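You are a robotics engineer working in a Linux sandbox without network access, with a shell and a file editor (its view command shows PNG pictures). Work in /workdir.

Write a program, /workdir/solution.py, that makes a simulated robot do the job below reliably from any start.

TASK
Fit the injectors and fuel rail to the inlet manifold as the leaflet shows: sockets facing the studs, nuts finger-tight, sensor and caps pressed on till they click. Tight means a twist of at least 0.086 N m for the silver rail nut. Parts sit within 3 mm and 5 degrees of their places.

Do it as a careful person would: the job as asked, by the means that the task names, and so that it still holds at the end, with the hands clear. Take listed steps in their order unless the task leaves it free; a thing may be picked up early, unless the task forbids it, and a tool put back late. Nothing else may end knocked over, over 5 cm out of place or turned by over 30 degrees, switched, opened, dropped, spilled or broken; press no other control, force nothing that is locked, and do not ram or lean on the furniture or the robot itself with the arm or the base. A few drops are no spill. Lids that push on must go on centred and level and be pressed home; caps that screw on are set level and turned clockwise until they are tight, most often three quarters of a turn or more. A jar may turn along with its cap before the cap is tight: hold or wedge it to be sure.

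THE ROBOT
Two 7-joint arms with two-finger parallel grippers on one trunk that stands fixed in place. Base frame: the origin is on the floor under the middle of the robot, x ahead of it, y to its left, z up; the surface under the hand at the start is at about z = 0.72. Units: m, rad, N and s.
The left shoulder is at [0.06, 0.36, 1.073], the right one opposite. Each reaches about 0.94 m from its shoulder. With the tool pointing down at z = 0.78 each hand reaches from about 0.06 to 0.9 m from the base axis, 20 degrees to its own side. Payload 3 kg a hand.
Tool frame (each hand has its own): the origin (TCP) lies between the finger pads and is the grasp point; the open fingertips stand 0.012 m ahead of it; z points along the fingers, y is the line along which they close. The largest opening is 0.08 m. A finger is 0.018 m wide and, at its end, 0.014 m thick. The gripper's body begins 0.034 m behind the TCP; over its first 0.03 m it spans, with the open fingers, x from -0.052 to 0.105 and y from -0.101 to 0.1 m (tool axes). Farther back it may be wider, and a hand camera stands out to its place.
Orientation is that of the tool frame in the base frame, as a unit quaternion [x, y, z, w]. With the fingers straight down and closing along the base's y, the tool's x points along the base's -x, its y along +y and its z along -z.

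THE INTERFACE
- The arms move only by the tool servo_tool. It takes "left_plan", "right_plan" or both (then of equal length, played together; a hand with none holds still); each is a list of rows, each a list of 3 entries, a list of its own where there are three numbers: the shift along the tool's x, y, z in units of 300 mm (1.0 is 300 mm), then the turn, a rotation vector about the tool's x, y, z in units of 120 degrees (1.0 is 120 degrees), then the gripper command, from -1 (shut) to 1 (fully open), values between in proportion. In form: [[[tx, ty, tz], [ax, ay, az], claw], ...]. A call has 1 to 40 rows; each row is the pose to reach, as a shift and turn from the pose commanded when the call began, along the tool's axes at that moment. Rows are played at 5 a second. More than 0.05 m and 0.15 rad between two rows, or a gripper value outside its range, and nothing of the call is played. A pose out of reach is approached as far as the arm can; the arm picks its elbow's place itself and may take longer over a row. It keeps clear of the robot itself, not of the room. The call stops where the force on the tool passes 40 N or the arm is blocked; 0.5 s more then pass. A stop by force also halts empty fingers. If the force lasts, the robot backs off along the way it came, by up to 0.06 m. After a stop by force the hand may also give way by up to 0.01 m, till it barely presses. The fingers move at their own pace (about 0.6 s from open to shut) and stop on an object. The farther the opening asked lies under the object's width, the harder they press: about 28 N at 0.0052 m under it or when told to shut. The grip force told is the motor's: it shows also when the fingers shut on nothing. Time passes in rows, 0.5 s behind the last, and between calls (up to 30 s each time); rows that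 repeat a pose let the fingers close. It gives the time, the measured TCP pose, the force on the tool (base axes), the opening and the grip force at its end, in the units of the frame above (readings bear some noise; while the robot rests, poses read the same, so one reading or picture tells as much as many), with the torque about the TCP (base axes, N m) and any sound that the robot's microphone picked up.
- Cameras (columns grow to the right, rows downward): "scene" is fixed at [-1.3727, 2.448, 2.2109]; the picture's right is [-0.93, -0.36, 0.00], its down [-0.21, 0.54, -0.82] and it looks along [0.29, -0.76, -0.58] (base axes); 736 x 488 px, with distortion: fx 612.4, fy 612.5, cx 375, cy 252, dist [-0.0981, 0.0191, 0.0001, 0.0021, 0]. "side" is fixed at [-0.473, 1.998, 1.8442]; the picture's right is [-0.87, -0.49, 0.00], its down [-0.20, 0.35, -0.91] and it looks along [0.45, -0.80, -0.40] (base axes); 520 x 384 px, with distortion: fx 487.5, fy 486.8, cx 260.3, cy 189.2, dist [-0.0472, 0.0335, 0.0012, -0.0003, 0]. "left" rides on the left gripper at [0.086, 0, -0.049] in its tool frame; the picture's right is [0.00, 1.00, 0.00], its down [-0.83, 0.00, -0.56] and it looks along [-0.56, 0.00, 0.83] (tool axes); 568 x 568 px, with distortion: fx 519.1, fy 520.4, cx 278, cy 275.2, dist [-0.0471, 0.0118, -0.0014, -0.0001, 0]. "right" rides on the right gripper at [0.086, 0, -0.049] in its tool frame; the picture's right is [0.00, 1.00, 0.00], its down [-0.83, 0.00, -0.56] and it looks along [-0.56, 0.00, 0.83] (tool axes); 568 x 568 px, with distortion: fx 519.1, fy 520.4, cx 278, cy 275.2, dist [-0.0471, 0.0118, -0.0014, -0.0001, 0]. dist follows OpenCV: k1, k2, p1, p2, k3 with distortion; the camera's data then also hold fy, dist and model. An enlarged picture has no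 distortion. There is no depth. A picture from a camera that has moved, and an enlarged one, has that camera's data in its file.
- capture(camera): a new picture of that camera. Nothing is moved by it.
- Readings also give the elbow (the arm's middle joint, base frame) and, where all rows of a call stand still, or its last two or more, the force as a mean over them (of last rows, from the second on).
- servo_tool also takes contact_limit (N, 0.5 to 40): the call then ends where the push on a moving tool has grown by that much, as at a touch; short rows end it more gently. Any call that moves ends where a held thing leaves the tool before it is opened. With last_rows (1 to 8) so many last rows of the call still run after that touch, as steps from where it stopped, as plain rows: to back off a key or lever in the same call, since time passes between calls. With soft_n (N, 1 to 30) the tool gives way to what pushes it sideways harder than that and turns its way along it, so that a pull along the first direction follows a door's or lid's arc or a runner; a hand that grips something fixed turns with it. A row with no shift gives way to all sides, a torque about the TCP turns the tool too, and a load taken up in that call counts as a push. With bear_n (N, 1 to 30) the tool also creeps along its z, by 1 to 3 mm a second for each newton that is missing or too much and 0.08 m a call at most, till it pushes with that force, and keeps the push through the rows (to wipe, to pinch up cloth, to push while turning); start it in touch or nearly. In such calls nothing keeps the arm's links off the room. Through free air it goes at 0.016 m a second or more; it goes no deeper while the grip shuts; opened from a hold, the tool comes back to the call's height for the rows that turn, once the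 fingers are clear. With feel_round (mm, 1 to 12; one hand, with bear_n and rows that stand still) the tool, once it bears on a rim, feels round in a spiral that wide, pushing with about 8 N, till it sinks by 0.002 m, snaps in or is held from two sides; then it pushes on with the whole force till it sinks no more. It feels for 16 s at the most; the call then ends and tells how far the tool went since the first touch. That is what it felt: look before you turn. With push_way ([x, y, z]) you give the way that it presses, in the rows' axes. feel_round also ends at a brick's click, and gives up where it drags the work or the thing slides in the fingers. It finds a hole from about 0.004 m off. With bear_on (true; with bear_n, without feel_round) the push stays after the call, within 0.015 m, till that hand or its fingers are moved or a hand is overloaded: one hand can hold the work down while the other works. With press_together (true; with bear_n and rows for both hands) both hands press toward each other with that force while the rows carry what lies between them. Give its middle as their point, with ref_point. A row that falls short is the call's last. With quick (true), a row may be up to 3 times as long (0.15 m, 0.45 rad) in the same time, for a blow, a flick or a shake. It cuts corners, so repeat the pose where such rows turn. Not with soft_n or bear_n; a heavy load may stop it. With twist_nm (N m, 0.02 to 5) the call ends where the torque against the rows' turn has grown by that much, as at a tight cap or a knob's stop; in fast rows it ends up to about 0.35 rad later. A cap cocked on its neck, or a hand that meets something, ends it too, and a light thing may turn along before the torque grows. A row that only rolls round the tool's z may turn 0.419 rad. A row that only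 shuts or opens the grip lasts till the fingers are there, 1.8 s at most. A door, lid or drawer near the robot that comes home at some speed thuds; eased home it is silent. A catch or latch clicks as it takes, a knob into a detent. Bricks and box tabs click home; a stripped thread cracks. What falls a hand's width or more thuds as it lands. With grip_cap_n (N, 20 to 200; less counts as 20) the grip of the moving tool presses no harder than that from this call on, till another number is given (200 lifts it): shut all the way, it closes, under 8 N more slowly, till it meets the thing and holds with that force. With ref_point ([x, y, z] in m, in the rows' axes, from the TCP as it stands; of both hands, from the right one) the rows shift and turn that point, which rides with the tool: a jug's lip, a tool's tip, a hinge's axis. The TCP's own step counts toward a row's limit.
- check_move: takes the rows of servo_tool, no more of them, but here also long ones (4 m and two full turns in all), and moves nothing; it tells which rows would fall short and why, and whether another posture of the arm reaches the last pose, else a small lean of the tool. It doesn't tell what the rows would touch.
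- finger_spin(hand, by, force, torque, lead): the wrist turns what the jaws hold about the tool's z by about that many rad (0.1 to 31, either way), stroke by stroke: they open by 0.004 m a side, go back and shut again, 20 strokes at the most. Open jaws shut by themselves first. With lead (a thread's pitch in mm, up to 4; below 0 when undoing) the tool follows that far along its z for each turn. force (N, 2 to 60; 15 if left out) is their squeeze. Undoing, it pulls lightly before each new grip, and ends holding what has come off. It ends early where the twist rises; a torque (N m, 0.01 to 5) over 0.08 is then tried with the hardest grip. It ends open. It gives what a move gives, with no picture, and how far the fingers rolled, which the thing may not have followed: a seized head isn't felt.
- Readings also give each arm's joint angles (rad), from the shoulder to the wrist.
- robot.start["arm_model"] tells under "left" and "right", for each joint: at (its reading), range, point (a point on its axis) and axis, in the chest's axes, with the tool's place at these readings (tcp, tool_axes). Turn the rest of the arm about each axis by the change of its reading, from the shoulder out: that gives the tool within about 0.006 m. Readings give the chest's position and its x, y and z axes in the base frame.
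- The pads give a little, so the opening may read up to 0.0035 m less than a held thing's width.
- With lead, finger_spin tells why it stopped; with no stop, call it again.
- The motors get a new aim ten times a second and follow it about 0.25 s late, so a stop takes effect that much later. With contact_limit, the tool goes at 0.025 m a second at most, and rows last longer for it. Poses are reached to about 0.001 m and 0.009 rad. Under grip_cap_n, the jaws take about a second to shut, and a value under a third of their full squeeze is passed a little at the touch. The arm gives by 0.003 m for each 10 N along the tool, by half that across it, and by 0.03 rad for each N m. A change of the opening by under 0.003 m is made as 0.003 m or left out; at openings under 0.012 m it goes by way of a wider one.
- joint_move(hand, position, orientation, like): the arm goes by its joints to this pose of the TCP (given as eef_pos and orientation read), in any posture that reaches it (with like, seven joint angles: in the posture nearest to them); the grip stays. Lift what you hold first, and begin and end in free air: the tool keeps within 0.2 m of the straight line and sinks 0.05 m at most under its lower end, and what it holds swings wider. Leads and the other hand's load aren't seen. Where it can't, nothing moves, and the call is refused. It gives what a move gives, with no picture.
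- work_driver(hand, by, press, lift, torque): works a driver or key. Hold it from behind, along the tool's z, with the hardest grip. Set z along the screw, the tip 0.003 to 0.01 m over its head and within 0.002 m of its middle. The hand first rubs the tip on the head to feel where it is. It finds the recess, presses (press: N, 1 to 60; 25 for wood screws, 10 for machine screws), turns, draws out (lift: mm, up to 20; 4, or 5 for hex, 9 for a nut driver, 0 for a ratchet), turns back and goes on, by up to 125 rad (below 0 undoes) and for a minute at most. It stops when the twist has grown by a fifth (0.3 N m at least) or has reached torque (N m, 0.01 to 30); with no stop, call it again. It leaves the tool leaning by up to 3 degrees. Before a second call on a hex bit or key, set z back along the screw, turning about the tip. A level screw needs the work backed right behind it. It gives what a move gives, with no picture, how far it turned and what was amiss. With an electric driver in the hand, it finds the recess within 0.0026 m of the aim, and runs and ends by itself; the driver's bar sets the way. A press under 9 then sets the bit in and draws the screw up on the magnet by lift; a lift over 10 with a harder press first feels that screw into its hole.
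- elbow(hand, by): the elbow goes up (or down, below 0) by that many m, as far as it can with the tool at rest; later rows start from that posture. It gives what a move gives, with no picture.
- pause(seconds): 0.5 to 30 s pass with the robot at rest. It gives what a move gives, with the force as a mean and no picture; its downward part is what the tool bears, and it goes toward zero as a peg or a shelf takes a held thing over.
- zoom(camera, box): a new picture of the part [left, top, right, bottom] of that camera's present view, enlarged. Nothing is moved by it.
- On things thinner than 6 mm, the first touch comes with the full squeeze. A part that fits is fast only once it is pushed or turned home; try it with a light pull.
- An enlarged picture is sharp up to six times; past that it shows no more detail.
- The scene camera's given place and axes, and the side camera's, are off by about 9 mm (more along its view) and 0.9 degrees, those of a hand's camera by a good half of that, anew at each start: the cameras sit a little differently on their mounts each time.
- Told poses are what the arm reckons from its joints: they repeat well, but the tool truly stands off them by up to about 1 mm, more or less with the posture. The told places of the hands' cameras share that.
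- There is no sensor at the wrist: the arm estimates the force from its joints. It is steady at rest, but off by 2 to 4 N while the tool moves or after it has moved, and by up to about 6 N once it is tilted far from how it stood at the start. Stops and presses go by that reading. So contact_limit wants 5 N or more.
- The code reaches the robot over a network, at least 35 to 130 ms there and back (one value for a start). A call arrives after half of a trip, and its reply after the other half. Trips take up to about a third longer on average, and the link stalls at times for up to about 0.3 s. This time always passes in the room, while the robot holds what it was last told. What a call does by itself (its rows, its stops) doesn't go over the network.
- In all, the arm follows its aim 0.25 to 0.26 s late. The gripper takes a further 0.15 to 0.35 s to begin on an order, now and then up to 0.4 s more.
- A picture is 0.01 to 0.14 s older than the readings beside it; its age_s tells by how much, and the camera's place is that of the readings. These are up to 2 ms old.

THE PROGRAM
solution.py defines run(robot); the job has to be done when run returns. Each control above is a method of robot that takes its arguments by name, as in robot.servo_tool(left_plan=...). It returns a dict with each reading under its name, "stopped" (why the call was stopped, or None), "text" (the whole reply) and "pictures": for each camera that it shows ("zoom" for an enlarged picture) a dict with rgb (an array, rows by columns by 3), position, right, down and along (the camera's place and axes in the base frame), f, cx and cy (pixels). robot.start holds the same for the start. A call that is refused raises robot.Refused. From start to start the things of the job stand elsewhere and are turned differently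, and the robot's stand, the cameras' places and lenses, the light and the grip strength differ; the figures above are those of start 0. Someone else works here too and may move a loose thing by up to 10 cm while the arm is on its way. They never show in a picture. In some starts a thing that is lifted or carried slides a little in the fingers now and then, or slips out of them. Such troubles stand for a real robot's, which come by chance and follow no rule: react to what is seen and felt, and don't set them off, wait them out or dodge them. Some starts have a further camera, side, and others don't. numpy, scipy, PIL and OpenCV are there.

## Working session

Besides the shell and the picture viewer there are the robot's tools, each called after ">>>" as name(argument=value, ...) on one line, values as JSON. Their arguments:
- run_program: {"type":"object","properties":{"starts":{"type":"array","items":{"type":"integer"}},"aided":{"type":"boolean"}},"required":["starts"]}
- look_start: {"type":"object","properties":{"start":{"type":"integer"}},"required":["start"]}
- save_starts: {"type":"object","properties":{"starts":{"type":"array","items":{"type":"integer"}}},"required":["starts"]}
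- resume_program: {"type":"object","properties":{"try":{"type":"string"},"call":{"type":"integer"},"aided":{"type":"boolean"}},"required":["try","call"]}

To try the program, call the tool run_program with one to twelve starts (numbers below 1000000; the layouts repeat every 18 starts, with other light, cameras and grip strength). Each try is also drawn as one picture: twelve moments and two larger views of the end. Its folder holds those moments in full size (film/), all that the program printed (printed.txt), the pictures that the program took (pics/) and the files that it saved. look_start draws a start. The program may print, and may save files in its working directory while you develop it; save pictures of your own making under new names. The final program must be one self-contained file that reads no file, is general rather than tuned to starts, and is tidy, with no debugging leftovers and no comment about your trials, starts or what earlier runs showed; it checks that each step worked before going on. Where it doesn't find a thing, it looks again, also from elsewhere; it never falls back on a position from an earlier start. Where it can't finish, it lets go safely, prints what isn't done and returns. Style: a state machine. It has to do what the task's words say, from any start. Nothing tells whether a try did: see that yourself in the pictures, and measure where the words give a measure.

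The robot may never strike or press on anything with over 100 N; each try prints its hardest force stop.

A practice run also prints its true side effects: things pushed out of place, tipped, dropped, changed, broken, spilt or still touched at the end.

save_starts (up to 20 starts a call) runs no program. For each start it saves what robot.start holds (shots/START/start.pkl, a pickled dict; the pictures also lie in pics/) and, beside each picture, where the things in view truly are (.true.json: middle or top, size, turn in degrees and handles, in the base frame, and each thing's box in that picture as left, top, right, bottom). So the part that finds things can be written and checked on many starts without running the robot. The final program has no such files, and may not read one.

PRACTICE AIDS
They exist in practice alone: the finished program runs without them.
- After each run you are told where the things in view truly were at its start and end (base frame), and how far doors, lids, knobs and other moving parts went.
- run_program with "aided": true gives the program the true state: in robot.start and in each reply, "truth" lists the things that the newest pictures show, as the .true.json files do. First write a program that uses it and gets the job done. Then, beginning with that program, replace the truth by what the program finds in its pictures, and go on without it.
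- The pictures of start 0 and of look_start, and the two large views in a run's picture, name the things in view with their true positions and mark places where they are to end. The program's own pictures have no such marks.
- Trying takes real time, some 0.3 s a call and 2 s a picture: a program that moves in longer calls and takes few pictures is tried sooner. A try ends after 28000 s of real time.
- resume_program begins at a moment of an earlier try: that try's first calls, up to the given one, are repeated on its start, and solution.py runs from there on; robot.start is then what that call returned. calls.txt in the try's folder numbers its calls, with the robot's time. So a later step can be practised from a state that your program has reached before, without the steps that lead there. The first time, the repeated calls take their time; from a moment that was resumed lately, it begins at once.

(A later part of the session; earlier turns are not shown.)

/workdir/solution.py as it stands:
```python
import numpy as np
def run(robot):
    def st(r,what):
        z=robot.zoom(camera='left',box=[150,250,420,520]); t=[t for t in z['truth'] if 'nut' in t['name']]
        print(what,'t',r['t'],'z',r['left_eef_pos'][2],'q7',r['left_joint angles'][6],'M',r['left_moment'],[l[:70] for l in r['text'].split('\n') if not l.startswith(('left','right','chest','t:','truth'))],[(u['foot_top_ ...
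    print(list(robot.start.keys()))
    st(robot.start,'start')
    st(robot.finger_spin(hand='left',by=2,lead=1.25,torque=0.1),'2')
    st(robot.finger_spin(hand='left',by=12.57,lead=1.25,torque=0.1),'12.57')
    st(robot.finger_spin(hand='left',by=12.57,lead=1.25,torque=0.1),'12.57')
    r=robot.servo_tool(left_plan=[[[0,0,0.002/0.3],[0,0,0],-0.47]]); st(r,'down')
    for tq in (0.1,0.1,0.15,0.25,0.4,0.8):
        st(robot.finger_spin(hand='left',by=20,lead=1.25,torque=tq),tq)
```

```bash
cd /workdir; ls; wc -l src/*.py dev/*.py; cat build.sh
```

```text
build.sh
cache
dev
pics
runs
shots
solution.py
src
start0
   274 src/a_geometry.py
   172 src/b_things.py
   272 src/c_vision.py
   251 src/d_bench.py
   369 src/e_motion.py
   229 src/f_plan.py
   357 src/g_job.py
    75 dev/base.py
    31 dev/col.py
    21 dev/d3.py
    29 dev/d4.py
    14 dev/d5.py
    24 dev/d_man.py
    34 dev/d_man2.py
    33 dev/d_parts.py
    73 dev/dims.py
    13 dev/e1.py
    16 dev/fake.py
    20 dev/k1.py
    23 dev/lib.py
    17 dev/mont.py
    26 dev/ortho.py
    13 dev/pics.py
    19 dev/rect.py
    15 dev/sh.py
    10 dev/t_cal.py
    10 dev/t_class.py
    13 dev/t_crop.py
    13 dev/t_dbg.py
     8 dev/t_hard.py
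    24 dev/t_plan.py
    31 dev/t_scan.py
    13 dev/t_verify.py
    24 dev/tri.py
    34 dev/x_log.py
    68 dev/x_mech.py
    15 dev/x_probe.py
    28 dev/x_survey.py
  2711 total
#!/bin/sh
cd /workdir; cat src/*.py "$@" > solution.py
```

```bash
cd /workdir; cat src/a_geometry.py src/b_things.py
```

```text
"""Fit seals, injectors, spacers, fuel rail, nuts, caps and air sensor to the inlet manifold.

The hand cameras find every thing by fitting a model of it to their pictures. A planner picks
grasps that the arms reach without touching anything, and a state machine takes the parts through
the leaflet's steps, checking each before it goes on.
"""
import itertools
import math
from collections import Counter, namedtuple
from dataclasses import dataclass, field
from functools import cache, cached_property

import cv2
import numpy as np
from scipy.spatial.transform import Rotation

MM = 1e-3
DEG = math.pi / 180
EX, EY, EZ = np.eye(3)


# ---------------------------------------------------------------------------------------------
# Poses (4 x 4 matrices) and shapes
# ---------------------------------------------------------------------------------------------

def norm(v):
    return np.linalg.norm(v, axis=-1)


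def unit(v):
    v = np.asarray(v, float)
    return v / np.maximum(norm(v), 1e-12)[..., None]


def pose(rotation=None, place=(0, 0, 0)):
    T = np.eye(4)
    if rotation is not None:
        T[:3, :3] = rotation[:3, :3]
    T[:3, 3] = place
    return T


def shift(x=0.0, y=0.0, z=0.0):
    return pose(None, (x, y, z))


def turn(vector):
    return pose(cv2.Rodrigues(np.asarray(vector, float))[0])


def nudge(x):
    """The pose that shifts by x[:3] and turns by the rotation vector x[3:6]."""
    return pose(turn(x[3:6]), x[:3])


def inverse(T):
    return pose(T[:3, :3].T, -T[:3, :3].T @ T[:3, 3])


def apply(T, points):
    return np.asarray(points) @ T[:3, :3].T + T[:3, 3]


def moved(T, by):
    """T shifted by a vector in the outer frame."""
    return pose(T, T[:3, 3] + by)


def rotation_vector(T):
    return Rotation.from_matrix(T[..., :3, :3]).as_rotvec()


def gap(A, B):
    """Distance and angle between two poses."""
    return norm(A[:3, 3] - B[:3, 3]), norm(rotation_vector(inverse(A) @ B))


def between(A, B, share):
    return pose(A @ turn(share * rotation_vector(inverse(A) @ B)), A[:3, 3] + share * (B[:3, 3] - A[:3, 3]))


def angle(a, b):
    return math.acos(np.clip(unit(a) @ unit(b), -1, 1))


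def swing(a, b):
    """The least turn that takes the direction a to the direction b."""
    axis = np.cross(a, b)
    return turn((unit(axis) if norm(axis) > 1e-9 else frame_about(a)[:, 0]) * angle(a, b))


def frame_about(axis):
    """A rotation whose z is the given axis."""
    z = unit(axis)
    x = unit(np.cross(EY, z)) if abs(z[1]) < 0.9 else unit(np.cross(z, EZ))
    return np.column_stack([x, np.cross(z, x), z])


def spins(count, over=2 * math.pi):
    return np.array([turn(EZ * over * k / count) for k in range(count)])


Solid = namedtuple('Solid', 'centre half radii colour corners')    # a box has no radii


class Shape:
    """A rigid body of cones and boxes, with the edges that a camera sees. It is built in mm."""

    def __init__(self, spacing=1.0):
        self.spacing = spacing
        self.solids = []
        self.creases = []       # (points, tangents, normal of the face that shows them, lift)
        self.sides = []         # (points on the axis, radii, axis, two normals that bound the side)

    def ring(self, base, axis, radius, height, facing=0, sunk=0.0):
        """A round edge; one that is sunk into a solid counts as lying that much farther out."""
        R = frame_about(axis)
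        a = np.linspace(0, 2 * math.pi, max(16, round(2 * math.pi * radius / self.spacing)), endpoint=False)
        local = np.column_stack([radius * np.cos(a), radius * np.sin(a), np.full(len(a), height)])
        tangents = np.column_stack([-np.sin(a), np.cos(a), 0 * a]) @ R.T
        normal = np.tile(facing * R[:, 2], (len(a), 1))
        self.creases.append(((local @ R.T + base) * MM, tangents, normal, normal * sunk * MM))
        return self

    def line(self, a, b):
        a, b = np.array(a, float), np.array(b, float)
        s = self._steps(norm(b - a))
        none = np.zeros((len(s), 3))
        self.creases.append(((a + s[:, None] * (b - a)) * MM, none + unit(b - a), none, none))
        return self

    def lathe(self, base, axis, profile, colour=None, rings=(), edges=True):
        """A body turned about an axis; the profile lists (radius, height) from the base on."""
        base, R = np.array(base, float), frame_about(axis)
        a = np.linspace(0, 2 * math.pi, 16, endpoint=False)
        circle = np.column_stack([np.cos(a), np.sin(a), 0 * a]) @ R.T
        for (r0, h0), (r1, h1) in zip(profile, profile[1:]):
            if h1 > h0:
                low, high, wide = base + R[:, 2] * h0, base + R[:, 2] * h1, max(r0, r1)
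                self.solids.append(Solid(pose(R, (low + high) / 2 * MM), np.array([wide, wide, (h1 - h0) / 2]) * MM,
                                         (r0 * MM, r1 * MM), colour,
                                         np.vstack([low + r0 * circle, high + r1 * circle]) * MM))
                if edges and h1 - h0 > 2:
                    self._side(low, high, r0, r1)
        for index in rings:
            self.ring(base, axis, *profile[index])
        return self

    def box(self, low, high, colour=None, fillet=0.0, edges=True, at=np.eye(4)):
        low, high = np.array(low, float), np.array(high, float)
        middle, half = (low + high) / 2, (high - low) / 2
        centre, size = at @ pose(None, middle * MM), (half - 0.3 * fillet) * MM
        corners = apply(centre, size * list(itertools.product((-1, 1), repeat=3)))
        self.solids.append(Solid(centre, size, None, colour, corners))
        R, origin = at[:3, :3], at[:3, 3] / MM
        for k, su, sv in itertools.product(range(3), (-1, 1), (-1, 1)) if edges else ():
            along, u, v = np.eye(3)[k], su * np.eye(3)[(k + 1) % 3], sv * np.eye(3)[(k + 2) % 3]
            a, b = (R @ (middle + (u + v + s * along) * (half - fillet)) + origin for s in (-1, 1))
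            if fillet:
                self._side(a, b, fillet, fillet, (R @ u, R @ v))
            elif half[k] > 1.5:
                self.line(a, b)
        return self

    def _steps(self, length):
        count = max(2, round(length / self.spacing))
        return (np.arange(count) + 0.5) / count

    def _side(self, a, b, r0, r1, bounds=np.zeros((2, 3))):
        s = self._steps(norm(b - a))
        self.sides.append(((a + s[:, None] * (b - a)) * MM, (r0 + s * (r1 - r0)) * MM,
                           np.tile(unit(b - a), (len(s), 1)), np.tile(bounds, (len(s), 1, 1))))

    @cached_property
    def corners(self):
        return np.vstack([solid.corners for solid in self.solids])

    @cached_property
    def middle(self):
        return (self.corners.min(0) + self.corners.max(0)) / 2

    @cached_property
    def radius(self):
        return norm(self.corners - self.middle).max()

    @cached_property
    def skin(self):
        """Points all over the surface, about 4 mm apart on small solids and more on large ones."""
        points = []
        for centre, half, radii, _, _ in self.solids:
            step = np.clip(np.median(half) / 2.2, 4 * MM, 16 * MM)
            axes = [np.linspace(-h, h, max(2, round(2 * h / step) + 1)) for h in half]
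            grid = np.stack(np.meshgrid(*axes), -1).reshape(-1, 3)
            grid = grid[(np.abs(grid) > half - 1e-9).any(1)]
            if radii is not None:
                out = np.abs(grid[:, :2]).max(1) / half[0] * np.interp(grid[:, 2], (-half[2], half[2]), radii)
                grid[:, :2] = unit(grid[:, :2]) * out[:, None]
            points.append(apply(centre, grid))
        return np.vstack(points)

    def edges(self, eye):
        """The edge points that face an eye, their tangents, and the points to test for being hidden."""
        found = []
        if self.creases:
            p, tangent, normal, lift = (np.concatenate(column) for column in zip(*self.creases))
            found.append((p, tangent, p + lift, ((eye - p) * normal).sum(1) >= 0))
        if self.sides:
            p, radius, axis, bounds = (np.concatenate(column) for column in zip(*self.sides))
            out = eye - p
            out -= axis * (out * axis).sum(1, keepdims=True)
            lean = np.minimum(radius / np.maximum(norm(out), 1e-9), 1)[:, None]
            for sign in (-1, 1):
                normal = lean * unit(out) + sign * np.sqrt(1 - lean ** 2) * np.cross(axis, unit(out))
                rim = p + radius[:, None] * normal
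                facing = (np.einsum('nij,nj->ni', bounds, normal) >= 0).all(1) & (lean[:, 0] < 0.7)
                found.append((rim, axis, rim, facing))
        points, tangents, probes, facing = (np.concatenate(column) for column in zip(*found))
        return points[facing], tangents[facing], probes[facing]

    def placed(self, T):
        return [solid._replace(centre=T @ solid.centre, corners=apply(T, solid.corners)) for solid in self.solids]


def hidden(solids, eye, points, slack=0.25 * MM):
    """Which points lie behind one of the solids, seen from the eye."""
    result = np.zeros(len(points), bool)
    if not len(points):
        return result
    middle = points.mean(0)
    sight, spread = middle - eye, norm(points - middle).max()
    for centre, half, radii, _, _ in solids:
        share = np.clip((centre[:3, 3] - eye) @ sight / (sight @ sight), 0, 1)
        if norm(eye + share * sight - centre[:3, 3]) > spread + norm(half):
            continue
        back = inverse(centre)
        start = apply(back, points)
        way = apply(back, eye) - start
        way[np.abs(way) < 1e-9] = 1e-9
        size = np.maximum(half - slack, 0.5 * half)
        t0, t1 = (-size - start) / way, (size - start) / way
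        near, far = np.minimum(t0, t1), np.maximum(t0, t1)
        if radii is None:
            near, far = near.max(1), far.min(1)
        else:
            a = (way[:, :2] ** 2).sum(1)
            b = -(start[:, :2] * way[:, :2]).sum(1) / a
            reach = b * b - ((start[:, :2] ** 2).sum(1) - (min(radii) - slack) ** 2) / a
            root = np.sqrt(np.maximum(reach, 0))
            near, far = np.maximum(near[:, 2], b - root), np.minimum(far[:, 2], b + root)
        result |= np.maximum(near, 0) < np.minimum(far, 1)
    return result


def distance(solids, points, limit=0.03):
    """The distance from each point to the nearest of the solids, up to a limit; below zero inside."""
    best = np.full(len(points), limit)
    columns = np.ascontiguousarray(points.T)
    least, most = columns.min(1, initial=np.inf), columns.max(1, initial=-np.inf)
    for centre, half, radii, _, corners in solids:
        low, high = corners.min(0) - limit, corners.max(0) + limit
        if (low > most).any() or (high < least).any():
            continue
        near = np.flatnonzero((columns[2] < high[2]) & (columns[0] > low[0]) & (columns[0] < high[0])
                              & (columns[1] > low[1]) & (columns[1] < high[1]))
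        if not len(near):
            continue
        x, y, z = np.abs(centre[:3, :3].T @ (columns[:, near] - centre[:3, 3:]))
        out = np.array([x - half[0], y - half[1], z - half[2]] if radii is None
                       else [np.hypot(x, y) - half[0], z - half[2]])
        signed = np.sqrt((np.maximum(out, 0) ** 2).sum(0)) + np.minimum(out.max(0), 0)
        best[near] = np.minimum(best[near], signed)
    return best


# ---------------------------------------------------------------------------------------------
# The things of the job
# ---------------------------------------------------------------------------------------------
# The manifold's frame lies on the bench under the middle boss; the studs stand toward -x, and y
# runs along the row of bosses. A part's frame lies in its lower end, with the same axes once the
# part is fitted.

NOTHING, GREEN, BLUE, RED, YELLOW, BLACK, GREY, METAL, PLATE, WOOD, PAPER = range(11)
ORIGIN = (0, 0, 0)
BOSSES = [(0, y) for y in (-78, 0, 78)]
STUDS = [(-40, y) for y in (-39, 39)]
PORT, NIPPLE, VALVE = (75, 60), (75, -60), (0, -88)
RACK_HOLES = [(35, y) for y in (215, 270, 325)]
BLOCK_HOLE = (35, 405)


def manifold_shape():
    shape = Shape(1.0)
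    shape.box((-70, -135, 0), (110, 135, 6), PLATE)
    shape.box((-62, -112, 1), (-52, 112, 50), GREY, fillet=3)
    shape.lathe((75, 0, 36), EY, [(30, -105), (30, 95)], GREY)
    shape.lathe((75, 0, 36), EY, [(31, -125), (31, -105), (30, -105), (30, -104)], GREY, edges=False)
    shape.lathe((75, 0, 36), EY, [(26, -140), (26, -125)], GREY, edges=False)
    shape.lathe((75, 0, 36), EY, [(31, 95), (31, 116)], GREY, edges=False)
    for x, y in itertools.product((-60, 100), (-125, 125)):
        shape.lathe((x, y, 0), EZ, [(7, 6), (7, 10)], GREY, edges=False)
    for x, y in BOSSES:
        shape.lathe((0, y, 26), EX, [(17, -52), (17, 75)], GREY)
        shape.lathe((x, y, 0), EZ, [(14, 26), (14, 56.5)], GREY)
        shape.lathe((x, y, 0), EZ, [(14, 56.5), (14, 60.5)], GREY, edges=False)
        shape.ring((x, y, 0), EZ, 9.9, 59.6, 1, sunk=1).ring((x, y, 0), EZ, 13.5, 60.5)
        shape.ring((-62, y, 26.3), -EX, 13.8, 0.05, 1)
    for x, y in STUDS:
        shape.lathe((x, y, 0), EZ, [(11, 6), (8.5, 109), (3.9, 109), (3.9, 154.1), (3, 155)], GREY, (1, 2, 4))
    shape.lathe((*PORT, 0), EZ, [(15, 36), (15, 80), (14.5, 80.5)], GREY, (2,))
    shape.ring((*PORT, 0), EZ, 6.8, 79.6, 1, sunk=1)
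    shape.lathe((*NIPPLE, 0), EZ, [(9, 36), (9, 72)], GREY, (1,))
    shape.lathe((*NIPPLE, 0), EZ, [(3.6, 72), (3.6, 83), (2.6, 84)], YELLOW, (0, 1, 2))
    return shape


def holder_shape(low, high, holes, radius):
    shape = Shape(1.0).box(low, high, WOOD, fillet=0.6)
    for x, y in holes:
        shape.ring((x, y, 0), EZ, radius, high[2] - 1, 1, sunk=1).ring((x, y, 0), EZ, radius + 1, high[2], 1)
    return shape


def leaflet_shape():
    """A tent card; its frame lies under the middle of the front edge, with x toward the back."""
    shape = Shape(5.0)
    for foot, run in ((0, 134), (193, -59)):
        shape.box((-1, -210, 0), (1, 210, math.hypot(run, 265)), PAPER,
                  at=shift(foot * MM) @ turn(EY * math.atan2(run, 265)))
    return shape


def bush_shape(radius, height, bore, colour):
    shape = Shape(0.4).lathe(ORIGIN, EZ, [(radius, 0.3), (radius, height - 0.3)], colour)
    for end, facing in ((0, -1), (height, 1)):
        shape.ring(ORIGIN, EZ, radius, end - 0.6 * facing)
        shape.ring(ORIGIN, EZ, bore, end - facing, facing, sunk=1)
    return shape


def cap_shape(colour):
    shape = Shape(0.4).lathe(ORIGIN, EZ, [(7.5, 0.3), (7.5, 16.6)], colour)
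    shape.ring(ORIGIN, EZ, 7.5, 0.6).ring(ORIGIN, EZ, 7.5, 13).ring(ORIGIN, EZ, 6.6, 17, 1)
    return shape.ring(ORIGIN, EZ, 4, 0, -1)


def nut_shape():
    shape = Shape(0.4).lathe(ORIGIN, EZ, [(8.5, 0), (8.5, 1.5)], METAL, (0, 1))
    for spin in spins(3, math.pi):
        shape.box((-3.75, -6.5, 1.5), (3.75, 6.5, 11), METAL, edges=False, at=spin)
    corners = [apply(spin, (7.5, 0, 0)) for spin in spins(6)]
    for a, b in zip(corners, corners[1:] + corners[:1]):
        shape.line(a + 11 * EZ, b + 11 * EZ).line(a + 2.5 * EZ, a + 11 * EZ)
    return shape.ring(ORIGIN, EZ, 4.25, 11, 1).ring(ORIGIN, EZ, 4.25, 0, -1)


def injector_shape():
    shape = Shape(0.5)
    shape.lathe(ORIGIN, EZ, [(3.5, 0), (4.55, 1.5), (4.55, 24), (8.3, 24), (8.3, 40)], METAL, (0, 3))
    shape.lathe(ORIGIN, EZ, [(8.5, 40), (8.5, 66.5)], BLUE, (0, 1))
    shape.lathe(ORIGIN, EZ, [(5.7, 66.5), (5.7, 78), (4.2, 80)], METAL, (2,))
    shape.ring(ORIGIN, EZ, 5.8, 73.5).ring(ORIGIN, EZ, 5.8, 76)
    return shape.box((-22, -7, 50.3), (-6, 7, 62.1), BLACK, fillet=1.5)


def sensor_shape():
    shape = Shape(0.5).lathe(ORIGIN, EZ, [(5.05, 0), (6.55, 2), (6.55, 13)], BLACK, (0,))
    shape.box((-11.9, -10.9, 13), (11.9, 10.9, 29), BLACK, fillet=2.5)
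    return shape.box((-26, -7, 17), (-11, 7, 27), METAL, fillet=1.2)


def rail_shape():
    shape = Shape(1.0).box((-9.4, -100, 10.6), (9.4, 100, 28), YELLOW, fillet=2.5)
    for x, y in BOSSES:
        shape.lathe((x, y, 0), EZ, [(10.5, 0), (10.5, 11)], YELLOW, (0,))
    for x, y in STUDS:
        shape.box((-50, y - 10, 24), (-8, y + 10, 28), YELLOW, fillet=0.8).ring((x, y, 0), EZ, 4.7, 27.5, 1, sunk=1)
    shape.lathe((*VALVE, 0), EZ, [(3.65, 28), (3.65, 39), (2.65, 40)], YELLOW, (0, 1, 2))
    return shape.lathe((0, 0, 19.2), EY, [(3.85, 100), (3.85, 122)], YELLOW, (1,))


def hand_shape():
    """The gripper's body with its camera and the wrist, in the tool frame."""
    shape = Shape()
    for x, y, front in ((16, 89, -34), (12, 96, -36), (20, 90, -38), (12, 102, -41), (18.5, 98, -46), (27, 25, -60)):
        shape.box((-x, -y, -112), (x, y, front), edges=False)
    shape.box((-51, -17, -80), (-20, 17, -44.5), edges=False)
    shape.box((-11.5, -12, -28), (11.5, 12, -4.5), edges=False, at=shift(82.5 * MM, 0, -51 * MM) @ turn(-0.6 * EY))
    shape.box((0, -7, -5), (75, 7, 5), edges=False, at=shift(25 * MM, 0, -95 * MM) @ turn(-0.45 * EY))
    shape.box((30, -28, -155), (92, 28, -112), edges=False, at=turn(45 * DEG * EZ))
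    return shape.lathe(ORIGIN, EZ, [(48, -260), (48, -110)], edges=False)


def finger_shape():
    """The finger on the side of +y, with its pad at y = 0."""
    shape = Shape().box((-9, 0, -6), (9, 14, 12), edges=False)
    return shape.box((-9.5, 5, -15), (9.5, 20, -6), edges=False).box((-10.5, 8, -34), (10.5, 26, -15), edges=False)


MANIFOLD, LEAFLET, HAND, FINGER = manifold_shape(), leaflet_shape(), hand_shape(), finger_shape()
RACK = holder_shape((15, 190, 0), (55, 350, 30), RACK_HOLES, 5)
BLOCK = holder_shape((15, 385, 0), (55, 425, 20), [BLOCK_HOLE], 7)


def finger_poses(opening):
    return [spin @ shift(0, opening / 2, 0) for spin in spins(2)]


@dataclass(eq=False)
class Kind:
    name: str
    count: int
    shape: Shape
    colour: int             # the colour that it is found by
    ups: list               # the directions in it that may point up while it rests
    symmetry: int = 1       # in so many turns about its z it looks the same
    reversible: bool = False

    @cached_property
    def key(self):
        """The middle of its body of that colour."""
        solids = [solid for solid in self.shape.solids if solid.colour == self.colour]
        return max(solids, key=lambda solid: solid.half.prod()).centre[:3, 3]

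    @cached_property
    def rests(self):
        """Its poses on a level surface, with the key over the origin."""
        rests = []
        for up in self.ups:
            R = swing(up, EZ)
            x, y, _ = apply(R, self.key)
            rests.append(pose(R, (-x, -y, -apply(R, self.shape.corners)[:, 2].min())))
        return rests


ROUND = 24
SEAL = Kind('seal', 3, bush_shape(9.5, 12, 5, GREEN), GREEN, [EZ, EX], ROUND, reversible=True)
INJECTOR = Kind('injector', 3, injector_shape(), BLUE, [(0.07, 1, 0), (0.07, -1, 0), -EX])
SPACER = Kind('spacer', 2, bush_shape(8.5, 30, 4.6, BLACK), BLACK, [EZ, EX], ROUND, reversible=True)
RAIL = Kind('fuel rail', 1, rail_shape(), YELLOW, [EZ, -EX])
NUT = Kind('rail nut', 2, nut_shape(), METAL, [EZ, -EZ, (0, 1, 0.21)], 6)
RED_CAP = Kind('red cap', 1, cap_shape(RED), RED, [EZ, -EZ, EX], ROUND)
YELLOW_CAP = Kind('yellow cap', 1, cap_shape(YELLOW), YELLOW, [EZ, -EZ, EX], ROUND)
SENSOR = Kind('air sensor', 1, sensor_shape(), BLACK, [EY, -EY, -EX, -EZ])
KINDS = [RAIL, INJECTOR, SEAL, RED_CAP, YELLOW_CAP, SENSOR, SPACER, NUT]
```

```bash
cd /workdir; cat src/g_job.py
```

```text
# ---------------------------------------------------------------------------------------------
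# The job
# ---------------------------------------------------------------------------------------------

SWEEP = [(0.46, 0.14, 0.42), (0.67, 0.14, 0.3), (0.67, 0.47, 0.3), (0.46, 0.47, 0.42)]     # x, y and pitch
SECOND_SWEEP = [(0.36, 0.30, 0.3), (0.56, 0.0, 0.1), (0.74, 0.25, 0.45), (0.70, 0.60, 0.45), (0.42, 0.62, 0.2)]
SNAPPING = (RED_CAP, YELLOW_CAP, SENSOR)
PITCH, THREAD = 1.25 * MM, 7.5 * MM         # a nut slides on till it is so far above its seat
TWIST = 0.13                                # N m, half as much again as is asked
HOVER = 15 * MM
PATIENCE = 90                               # states for one seat


class Job:
    """The state machine. Each state is a method that gives the next one, or raises Trouble."""

    def __init__(self, robot):
        self.link = Link(robot)
        self.arms = [Arm(self.link, name) for name in ('left', 'right')]
        self.bench = Bench()
        self.seats = leaflet_seats()
        self.arm = self.arms[0]         # the one at work
        self.views = []
        self.seat = self.hop = None
        self.held = None                # the part in the hand
        self.home = None                # the tool's pose with that part in its place
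        self.sought = None              # where a lost part was last
        self.shunned = []               # tool poses that have failed
        self.reviewed = set()
        self.patience = PATIENCE

    def run(self):
        state = self.survey
        while state is not None:
            self.patience -= 1
            try:
                state = state() if self.patience > 0 else self.give_up()
            except Trouble as trouble:
                print(f'Trouble in {state.__name__}: {trouble}')
                self.patience -= 3
                state = self.recover

    # ----- helpers -----

    def use(self, arm):
        if arm is not self.arm:
            self.park()
            self.arm = arm
        return arm

    def park(self):
        self.arm.travel(pose(DOWN, (0.42, 0.5 * self.arm.side, 1.1)), self.bench)

    def sweep(self, stations):
        """Wide views from above the bench."""
        for arm in self.arms:
            for x, y, pitch in stations:
                tool = pose(DOWN @ turn(pitch * EY), (x, y * arm.side, 1.12))
                if np.isfinite(arm.chain.solve(tool[None])[1][0]):
                    self.use(arm).travel(tool, self.bench, opening=WIDE)
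                    yield arm.look()

    def views_of(self, point, arms, directions, distances=(0.3, 0.38, 0.46), radius=None):
        """Views of a point from some slants and headings, each by the first arm that can take it."""
        for slant, heading in directions:
            for arm in arms:
                if (tool := arm.viewpoint(point, distances, slant * DEG, heading * DEG, self.bench)) is not None:
                    self.use(arm).travel(tool, self.bench, opening=WIDE)
                    yield arm.look(point if radius else None, radius)
                    break

    def nearest_arms(self, point):
        return sorted(self.arms, key=lambda arm: -arm.side * point[1] - 0.1 * (arm is self.arm))

    def planner(self, part, arms=None):
        return Planner(self.bench, arms or self.arms, part, self.shunned)

    def follow_hand(self):
        self.held.pose = self.arm.tool @ inverse(self.hop.grip)

    def is_holding(self):
        return self.arm.opening > max(self.arm.aim + 0.7 * MM, 0.4 * self.hop.width)

    def lose(self, part):
        self.bench.forget(part)
        self.sought, self.held = part.point, None

    def height_left(self):
        return self.arm.tool[2, 3] - self.home[2, 3]

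    # ----- finding things -----

    def survey(self):
        """Find the bench top, the manifold and the leaflet."""
        bench = self.bench
        for stations in (SWEEP, SECOND_SWEEP):
            self.views += self.sweep(stations)
            bench.find_outline(self.views)
            bench.manifold = bench.find_large(MANIFOLD, PLATE, self.views, [0.02])
            if bench.manifold is not None:
                bench.leaflet = bench.find_large(LEAFLET, PAPER, self.views, [0.05, 0.12, 0.2])
                return self.calibrate
        return self.give_up

    def calibrate(self):
        """Measure the manifold's place and the cameras' mounts together, then find the parts."""
        bench, fits = self.bench, []
        for arm in self.arms[::-1]:
            views = list(self.views_of(apply(bench.manifold, (0.01, 0, 0.06)), [arm], ((35, -65), (5, -10), (45, 0), (35, 65))))
            self.views += views
            if views:
                fits.append((*fit_edges(MANIFOLD, bench.manifold, views, (10, 10, 3, 0, 0, 3), 8 * MM, calibrate=True), arm, views))
        if not fits:
            return self.give_up
        best = max(fits, key=lambda fit: fit[1])[0]
        agreeing = [T for T, *_ in fits if gap(T, best)[0] < 2.5 * MM]
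        for T, _, arm, views in fits:
            if gap(T, best)[0] >= 2.5 * MM:
                arm.camera.mount = arm.told_mount
                fit_edges(MANIFOLD, best, views, (1, 1, 1, 0, 0, 0.2), 10 * MM, calibrate=True)
        bench.manifold = between(agreeing[0], agreeing[-1], 0.5)
        bench.height = bench.manifold[2, 3] + 0.5 * MM
        bench.scan(self.views)
        self.views = None
        return self.choose

    def search(self):
        """Look round, first where it was last, till a part for the next seat is found."""
        def around(point, directions):
            return self.views_of(point, self.nearest_arms(point), directions) if point is not None else ()
        middle, views = apply(self.bench.manifold, (0.01, 0, 0.03)), []
        sought, self.sought = self.sought, None
        for view in itertools.chain(around(sought, ((10, 0), (30, 70), (30, -70))), self.sweep(SWEEP),
                                    around(middle, ((0, 0), (25, 100), (25, -100), (15, 180))), self.sweep(SECOND_SWEEP)):
            views = views[-2:] + [view]
            self.bench.scan(views, views[-1:])
            if not self.bench.missing(self.seat.kind) or len(views) > 2 and self.bench.loose(self.seat.kind):
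                return self.choose
        raise Trouble(f'no {self.seat.kind.name} is to be seen')

    # ----- moving a part -----

    def choose(self):
        """Take the leaflet's next seat, and plan a hop for one of the parts that fit it."""
        seat = next((seat for seat in self.seats if seat.part is None), None)
        if seat is not self.seat:
            self.seat, self.shunned, self.patience = seat, [], PATIENCE
        if (seat is None or seat.kind is RAIL) and seat not in self.reviewed:
            return self.review
        if seat is None:
            return self.finish
        parts = self.bench.loose(seat.kind)
        if not parts:
            return self.search
        if self.hop is not None and self.hop.part in parts and not self.shunned:
            parts = [self.hop.part]
        hops = [hop for part in parts if (hop := self.planner(part).route(part.pose, seat, part.standing))]
        if not hops:
            return self.give_up
        self.hop = (max if seat.kind is INJECTOR and not self.shunned else min)(hops, key=lambda hop: hop.cost)
        return self.approach

    def approach(self):
        """Bring the open hand before the part, and look whether it lies as thought."""
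        hop, bench = self.hop, self.bench
        arm, part, shape = self.use(hop.arm), hop.part, hop.part.kind.shape
        middle, views = apply(part.pose, shape.middle), []
        if not part.standing and bench.leans(part.kind, part.pose) and not part.inspected:
            views += self.views_of(middle, [arm], ((30, 60), (30, -60)), (0.2, 0.26, 0.32), shape.radius + 0.025)
        arm.travel(hop.pick @ shift(z=-BACK_OFF), bench, opening=hop.opening)
        seen = bench.refit(part, views + [arm.look(middle, shape.radius + 0.02)])
        if seen is None or seen.trust < 0.12:
            self.lose(part)
            return self.search
        strayed = norm(seen.point - part.point)
        part.pose, part.views, part.inspected = seen.pose, seen.views, True
        hops = self.planner(part, [arm]).hops(part.pose, part.standing, hop.target[None], hop.seat, 40)
        if not hops:
            return self.choose
        self.hop = hops[0]
        length, swept = gap(arm.tool, self.hop.pick @ shift(z=-BACK_OFF))
        return self.pick if length < 0.015 and swept < 0.25 and strayed < 6 * MM else self.approach

    def pick(self):
        hop, arm, part = self.hop, self.arm, self.hop.part
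        self.shunned.append(hop.pick)
        near = hop.pick @ shift(z=-0.016)
        arm.go(hop.pick @ shift(z=-0.05), opening=hop.opening)
        if arm.creep(near, 10) > 4 * MM:
            raise Trouble('the hand has met something')
        arm.settle(near)
        if arm.creep(hop.pick) > 2.5 * MM:
            raise Trouble('the fingers have met something')
        x, _, z = apply(inverse(hop.pick), arm.tool[:3, 3])
        arm.grip(hop.width - 3.5 * MM if part.kind is SEAL else 0)
        if not self.is_holding() or not -3.5 * MM < arm.opening - hop.width < 2.5 * MM:
            arm.grip(hop.opening)
            raise Trouble(f'the grip on the {part.kind.name} is wrong')
        self.hop, self.held = hop._replace(grip=hop.grip @ shift(x, 0, z)), part
        part.standing, part.inspected, part.views = False, False, []
        if arm.creep(moved(arm.tool, hop.lift), 15) > 8 * MM:
            raise Trouble(f'the {part.kind.name} is caught')
        self.shunned.pop()
        return self.carry

    def carry(self):
        """Hold the part over its target, and see there how both really stand."""
        hop, arm, part, bench = self.hop, self.arm, self.held, self.bench
        self.follow_hand()
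        if not self.is_holding():
            raise Trouble(f'the {part.kind.name} has slipped out')
        over = moved(hop.target @ hop.grip, ((hop.seat.way * MM if hop.seat else 0) + HOVER) * EZ)
        arm.travel(over, bench, part)
        self.follow_hand()
        view = arm.look(apply(part.pose, 0.4 * part.kind.shape.middle), max(0.045, part.kind.shape.radius + 0.01))
        self.hop = hop._replace(grip=inverse(bench.in_hand(part, view)) @ view.tool)
        self.follow_hand()
        if not self.is_holding():
            raise Trouble(f'the {part.kind.name} has slipped out')
        drift = bench.drift(view, hop.seat.shape) if hop.seat else np.zeros(3)
        self.home = moved(hop.target @ self.hop.grip, drift)
        length, swept = gap(hop.grip, self.hop.grip)
        if length > 5 * MM or swept > 6 * DEG:
            return self.carry
        return self.insert if hop.seat else self.put_down

    def put_down(self):
        self.arm.creep(moved(self.home, -2 * MM * EZ), 6)
        return self.release

    def insert(self):
        """Lower the part into its seat, feeling for the hole if it lands on the rim."""
        arm, seat = self.arm, self.hop.seat
        above = moved(self.home, (seat.way + 3) * MM * EZ)
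        arm.creep(above)
        arm.settle(above)
        clicks, enough = self.link.clicks, THREAD + 1.8 * MM if seat.kind is NUT else 2 * MM
        arm.creep(moved(self.home, -2 * MM * EZ), 6)
        snaps = seat.final and seat.kind in SNAPPING
        if self.height_left() > enough + 1.5 * MM * snaps:
            arm.push(10, feel_round=4)
            if self.height_left() > enough:
                arm.creep(moved(arm.tool, -(self.height_left() + 2 * MM) * EZ), 8)
        if self.height_left() > enough + 1.5 * MM * snaps or not self.is_holding():
            raise Trouble(f'the {seat.kind.name} does not go in')
        for force in (14, 22, 30) if snaps else ():
            if self.link.clicks == clicks:
                arm.push(force)
        self.held.clicked = self.link.clicks > clicks
        if seat.kind is NUT:
            self.held.pose = moved(self.hop.target, THREAD * EZ)
            self.home = moved(self.home, np.clip(self.height_left() - THREAD, -1.5 * MM, 1.5 * MM) * EZ)
            return self.tighten
        return self.release

    def tighten(self):
        """Run the nut down, keeping the fingers level with it, till it has twice withstood the twist."""
        arm, nut = self.arm, self.hop.part
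        self.held, above, firm = None, nut.pose[2, 3] - self.hop.target[2, 3], 0
        for stint in range(8):
            if stint or arm.aim > 0:
                level = pose(swing(arm.tool[:3, 2], self.home[:3, 2]) @ arm.tool, self.home[:3, 3] + max(above, 0) * EZ)
                arm.creep(level)
                arm.settle(level)
            reply = self.link.call('finger_spin', hand=arm.name, by=15.5, lead=PITCH / MM, torque=TWIST)
            arm.aim = arm.opening
            above -= float(reply.get('fingers rolled', 0)) / (2 * math.pi) * PITCH
            firm = firm + 1 if any(word in (reply['stopped'] or '') for word in ('twist', 'too hard')) else 0
            if firm == 2 or above < -5 * MM:
                break
        nut.clicked = firm == 2
        return self.release

    def release(self):
        hop, arm = self.hop, self.arm
        part = hop.part
        if self.held is not None:
            arm.grip(hop.width + 7 * MM)
        self.held, part.pose, part.standing = None, hop.target, hop.seat is not None
        arm.go(arm.tool @ shift(z=-0.015), step=0.008)
        arm.go(arm.tool @ shift(z=0.015 - BACK_OFF), step=0.025, rest=1)
        return self.check if hop.seat and hop.seat.final else self.choose

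    # ----- checking -----

    def check(self):
        """See that the part sits in its seat."""
        seat, part, bench = self.seat, self.hop.part, self.bench
        view = self.arm.look(apply(part.pose, part.kind.shape.middle), max(0.04, part.kind.shape.radius + 0.01))
        verdict = self.verdict(seat, part, [view])
        if verdict == 'gone':
            return self.search
        if verdict == 'in place' and (part.clicked or part.kind not in (*SNAPPING, NUT)):
            seat.part, part.fitted = part, True
            return self.choose
        print(f'The {part.kind.name} is not home yet')
        if part.kind is NUT and norm((part.pose - self.hop.target)[:2, 3]) < 3 * MM and part.pose[2, 3] < self.hop.target[2, 3] + THREAD + 2 * MM:
            return self.tighten
        return self.choose

    def verdict(self, seat, part, views):
        """Whether views show a part 'in place', 'amiss' or 'gone'; what is known of it follows suit."""
        home = moved(part.pose, self.bench.drift(views[0], MANIFOLD))
        seen = self.bench.near_seat(part, home, views)
        if seen is None:
            self.lose(part)
            return 'gone'
        length = norm(apply(seen, part.kind.key) - apply(home, part.kind.key))
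        swept = gap(seen, home)[1] if part.kind.symmetry == 1 else angle(seen[:3, 2], home[:3, 2]) / 2
        if length < 2.2 * MM and swept < 3.5 * DEG:
            return 'in place'
        part.pose, part.views, part.standing = seen, views, True
        return 'amiss'

    def review(self):
        """Look over what has been fitted, before the rail covers it and again at the end."""
        self.reviewed.add(self.seat)
        return self.choose

    # ----- trouble and the end -----

    def recover(self):
        """Get clear, and take up the job again from what the hand still holds."""
        arm = self.arm
        if self.held is not None:
            self.follow_hand()
            if self.is_holding():
                arm.creep(moved(arm.tool, (0.06 if self.hop.seat else 0.03) * EZ), 15)
                return self.carry
            self.lose(self.held)
            self.sought = arm.tool[:3, 3] * (1, 1, 0) + self.bench.height * EZ
        if arm.tool[2, 3] < self.bench.height + 0.2:
            arm.creep(arm.tool @ shift(z=-0.05), 15)
        if self.views is not None:
            return self.survey
        return self.choose if self.sought is None else self.search

    def finish(self):
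        self.park()
        print('The job is done.')

    def give_up(self):
        """Set down what is held, take the hand clear, and say what is left."""
        try:
            if self.held is not None and self.is_holding():
                self.arm.creep(moved(self.arm.tool, -0.3 * EZ), 6)
                self.arm.grip(self.hop.width + 7 * MM)
            self.arm.creep(self.arm.tool @ shift(z=-0.05), 15)
            self.park()
        except Trouble as trouble:
            print(f'The hand could not be parked: {trouble}')
        left = Counter(seat.kind.name for seat in self.seats if seat.part is None)
        print('Not done:', ', '.join(f'{count} x {name}' for name, count in left.items()) or 'the last look')


def run(robot):
    Job(robot).run()
```

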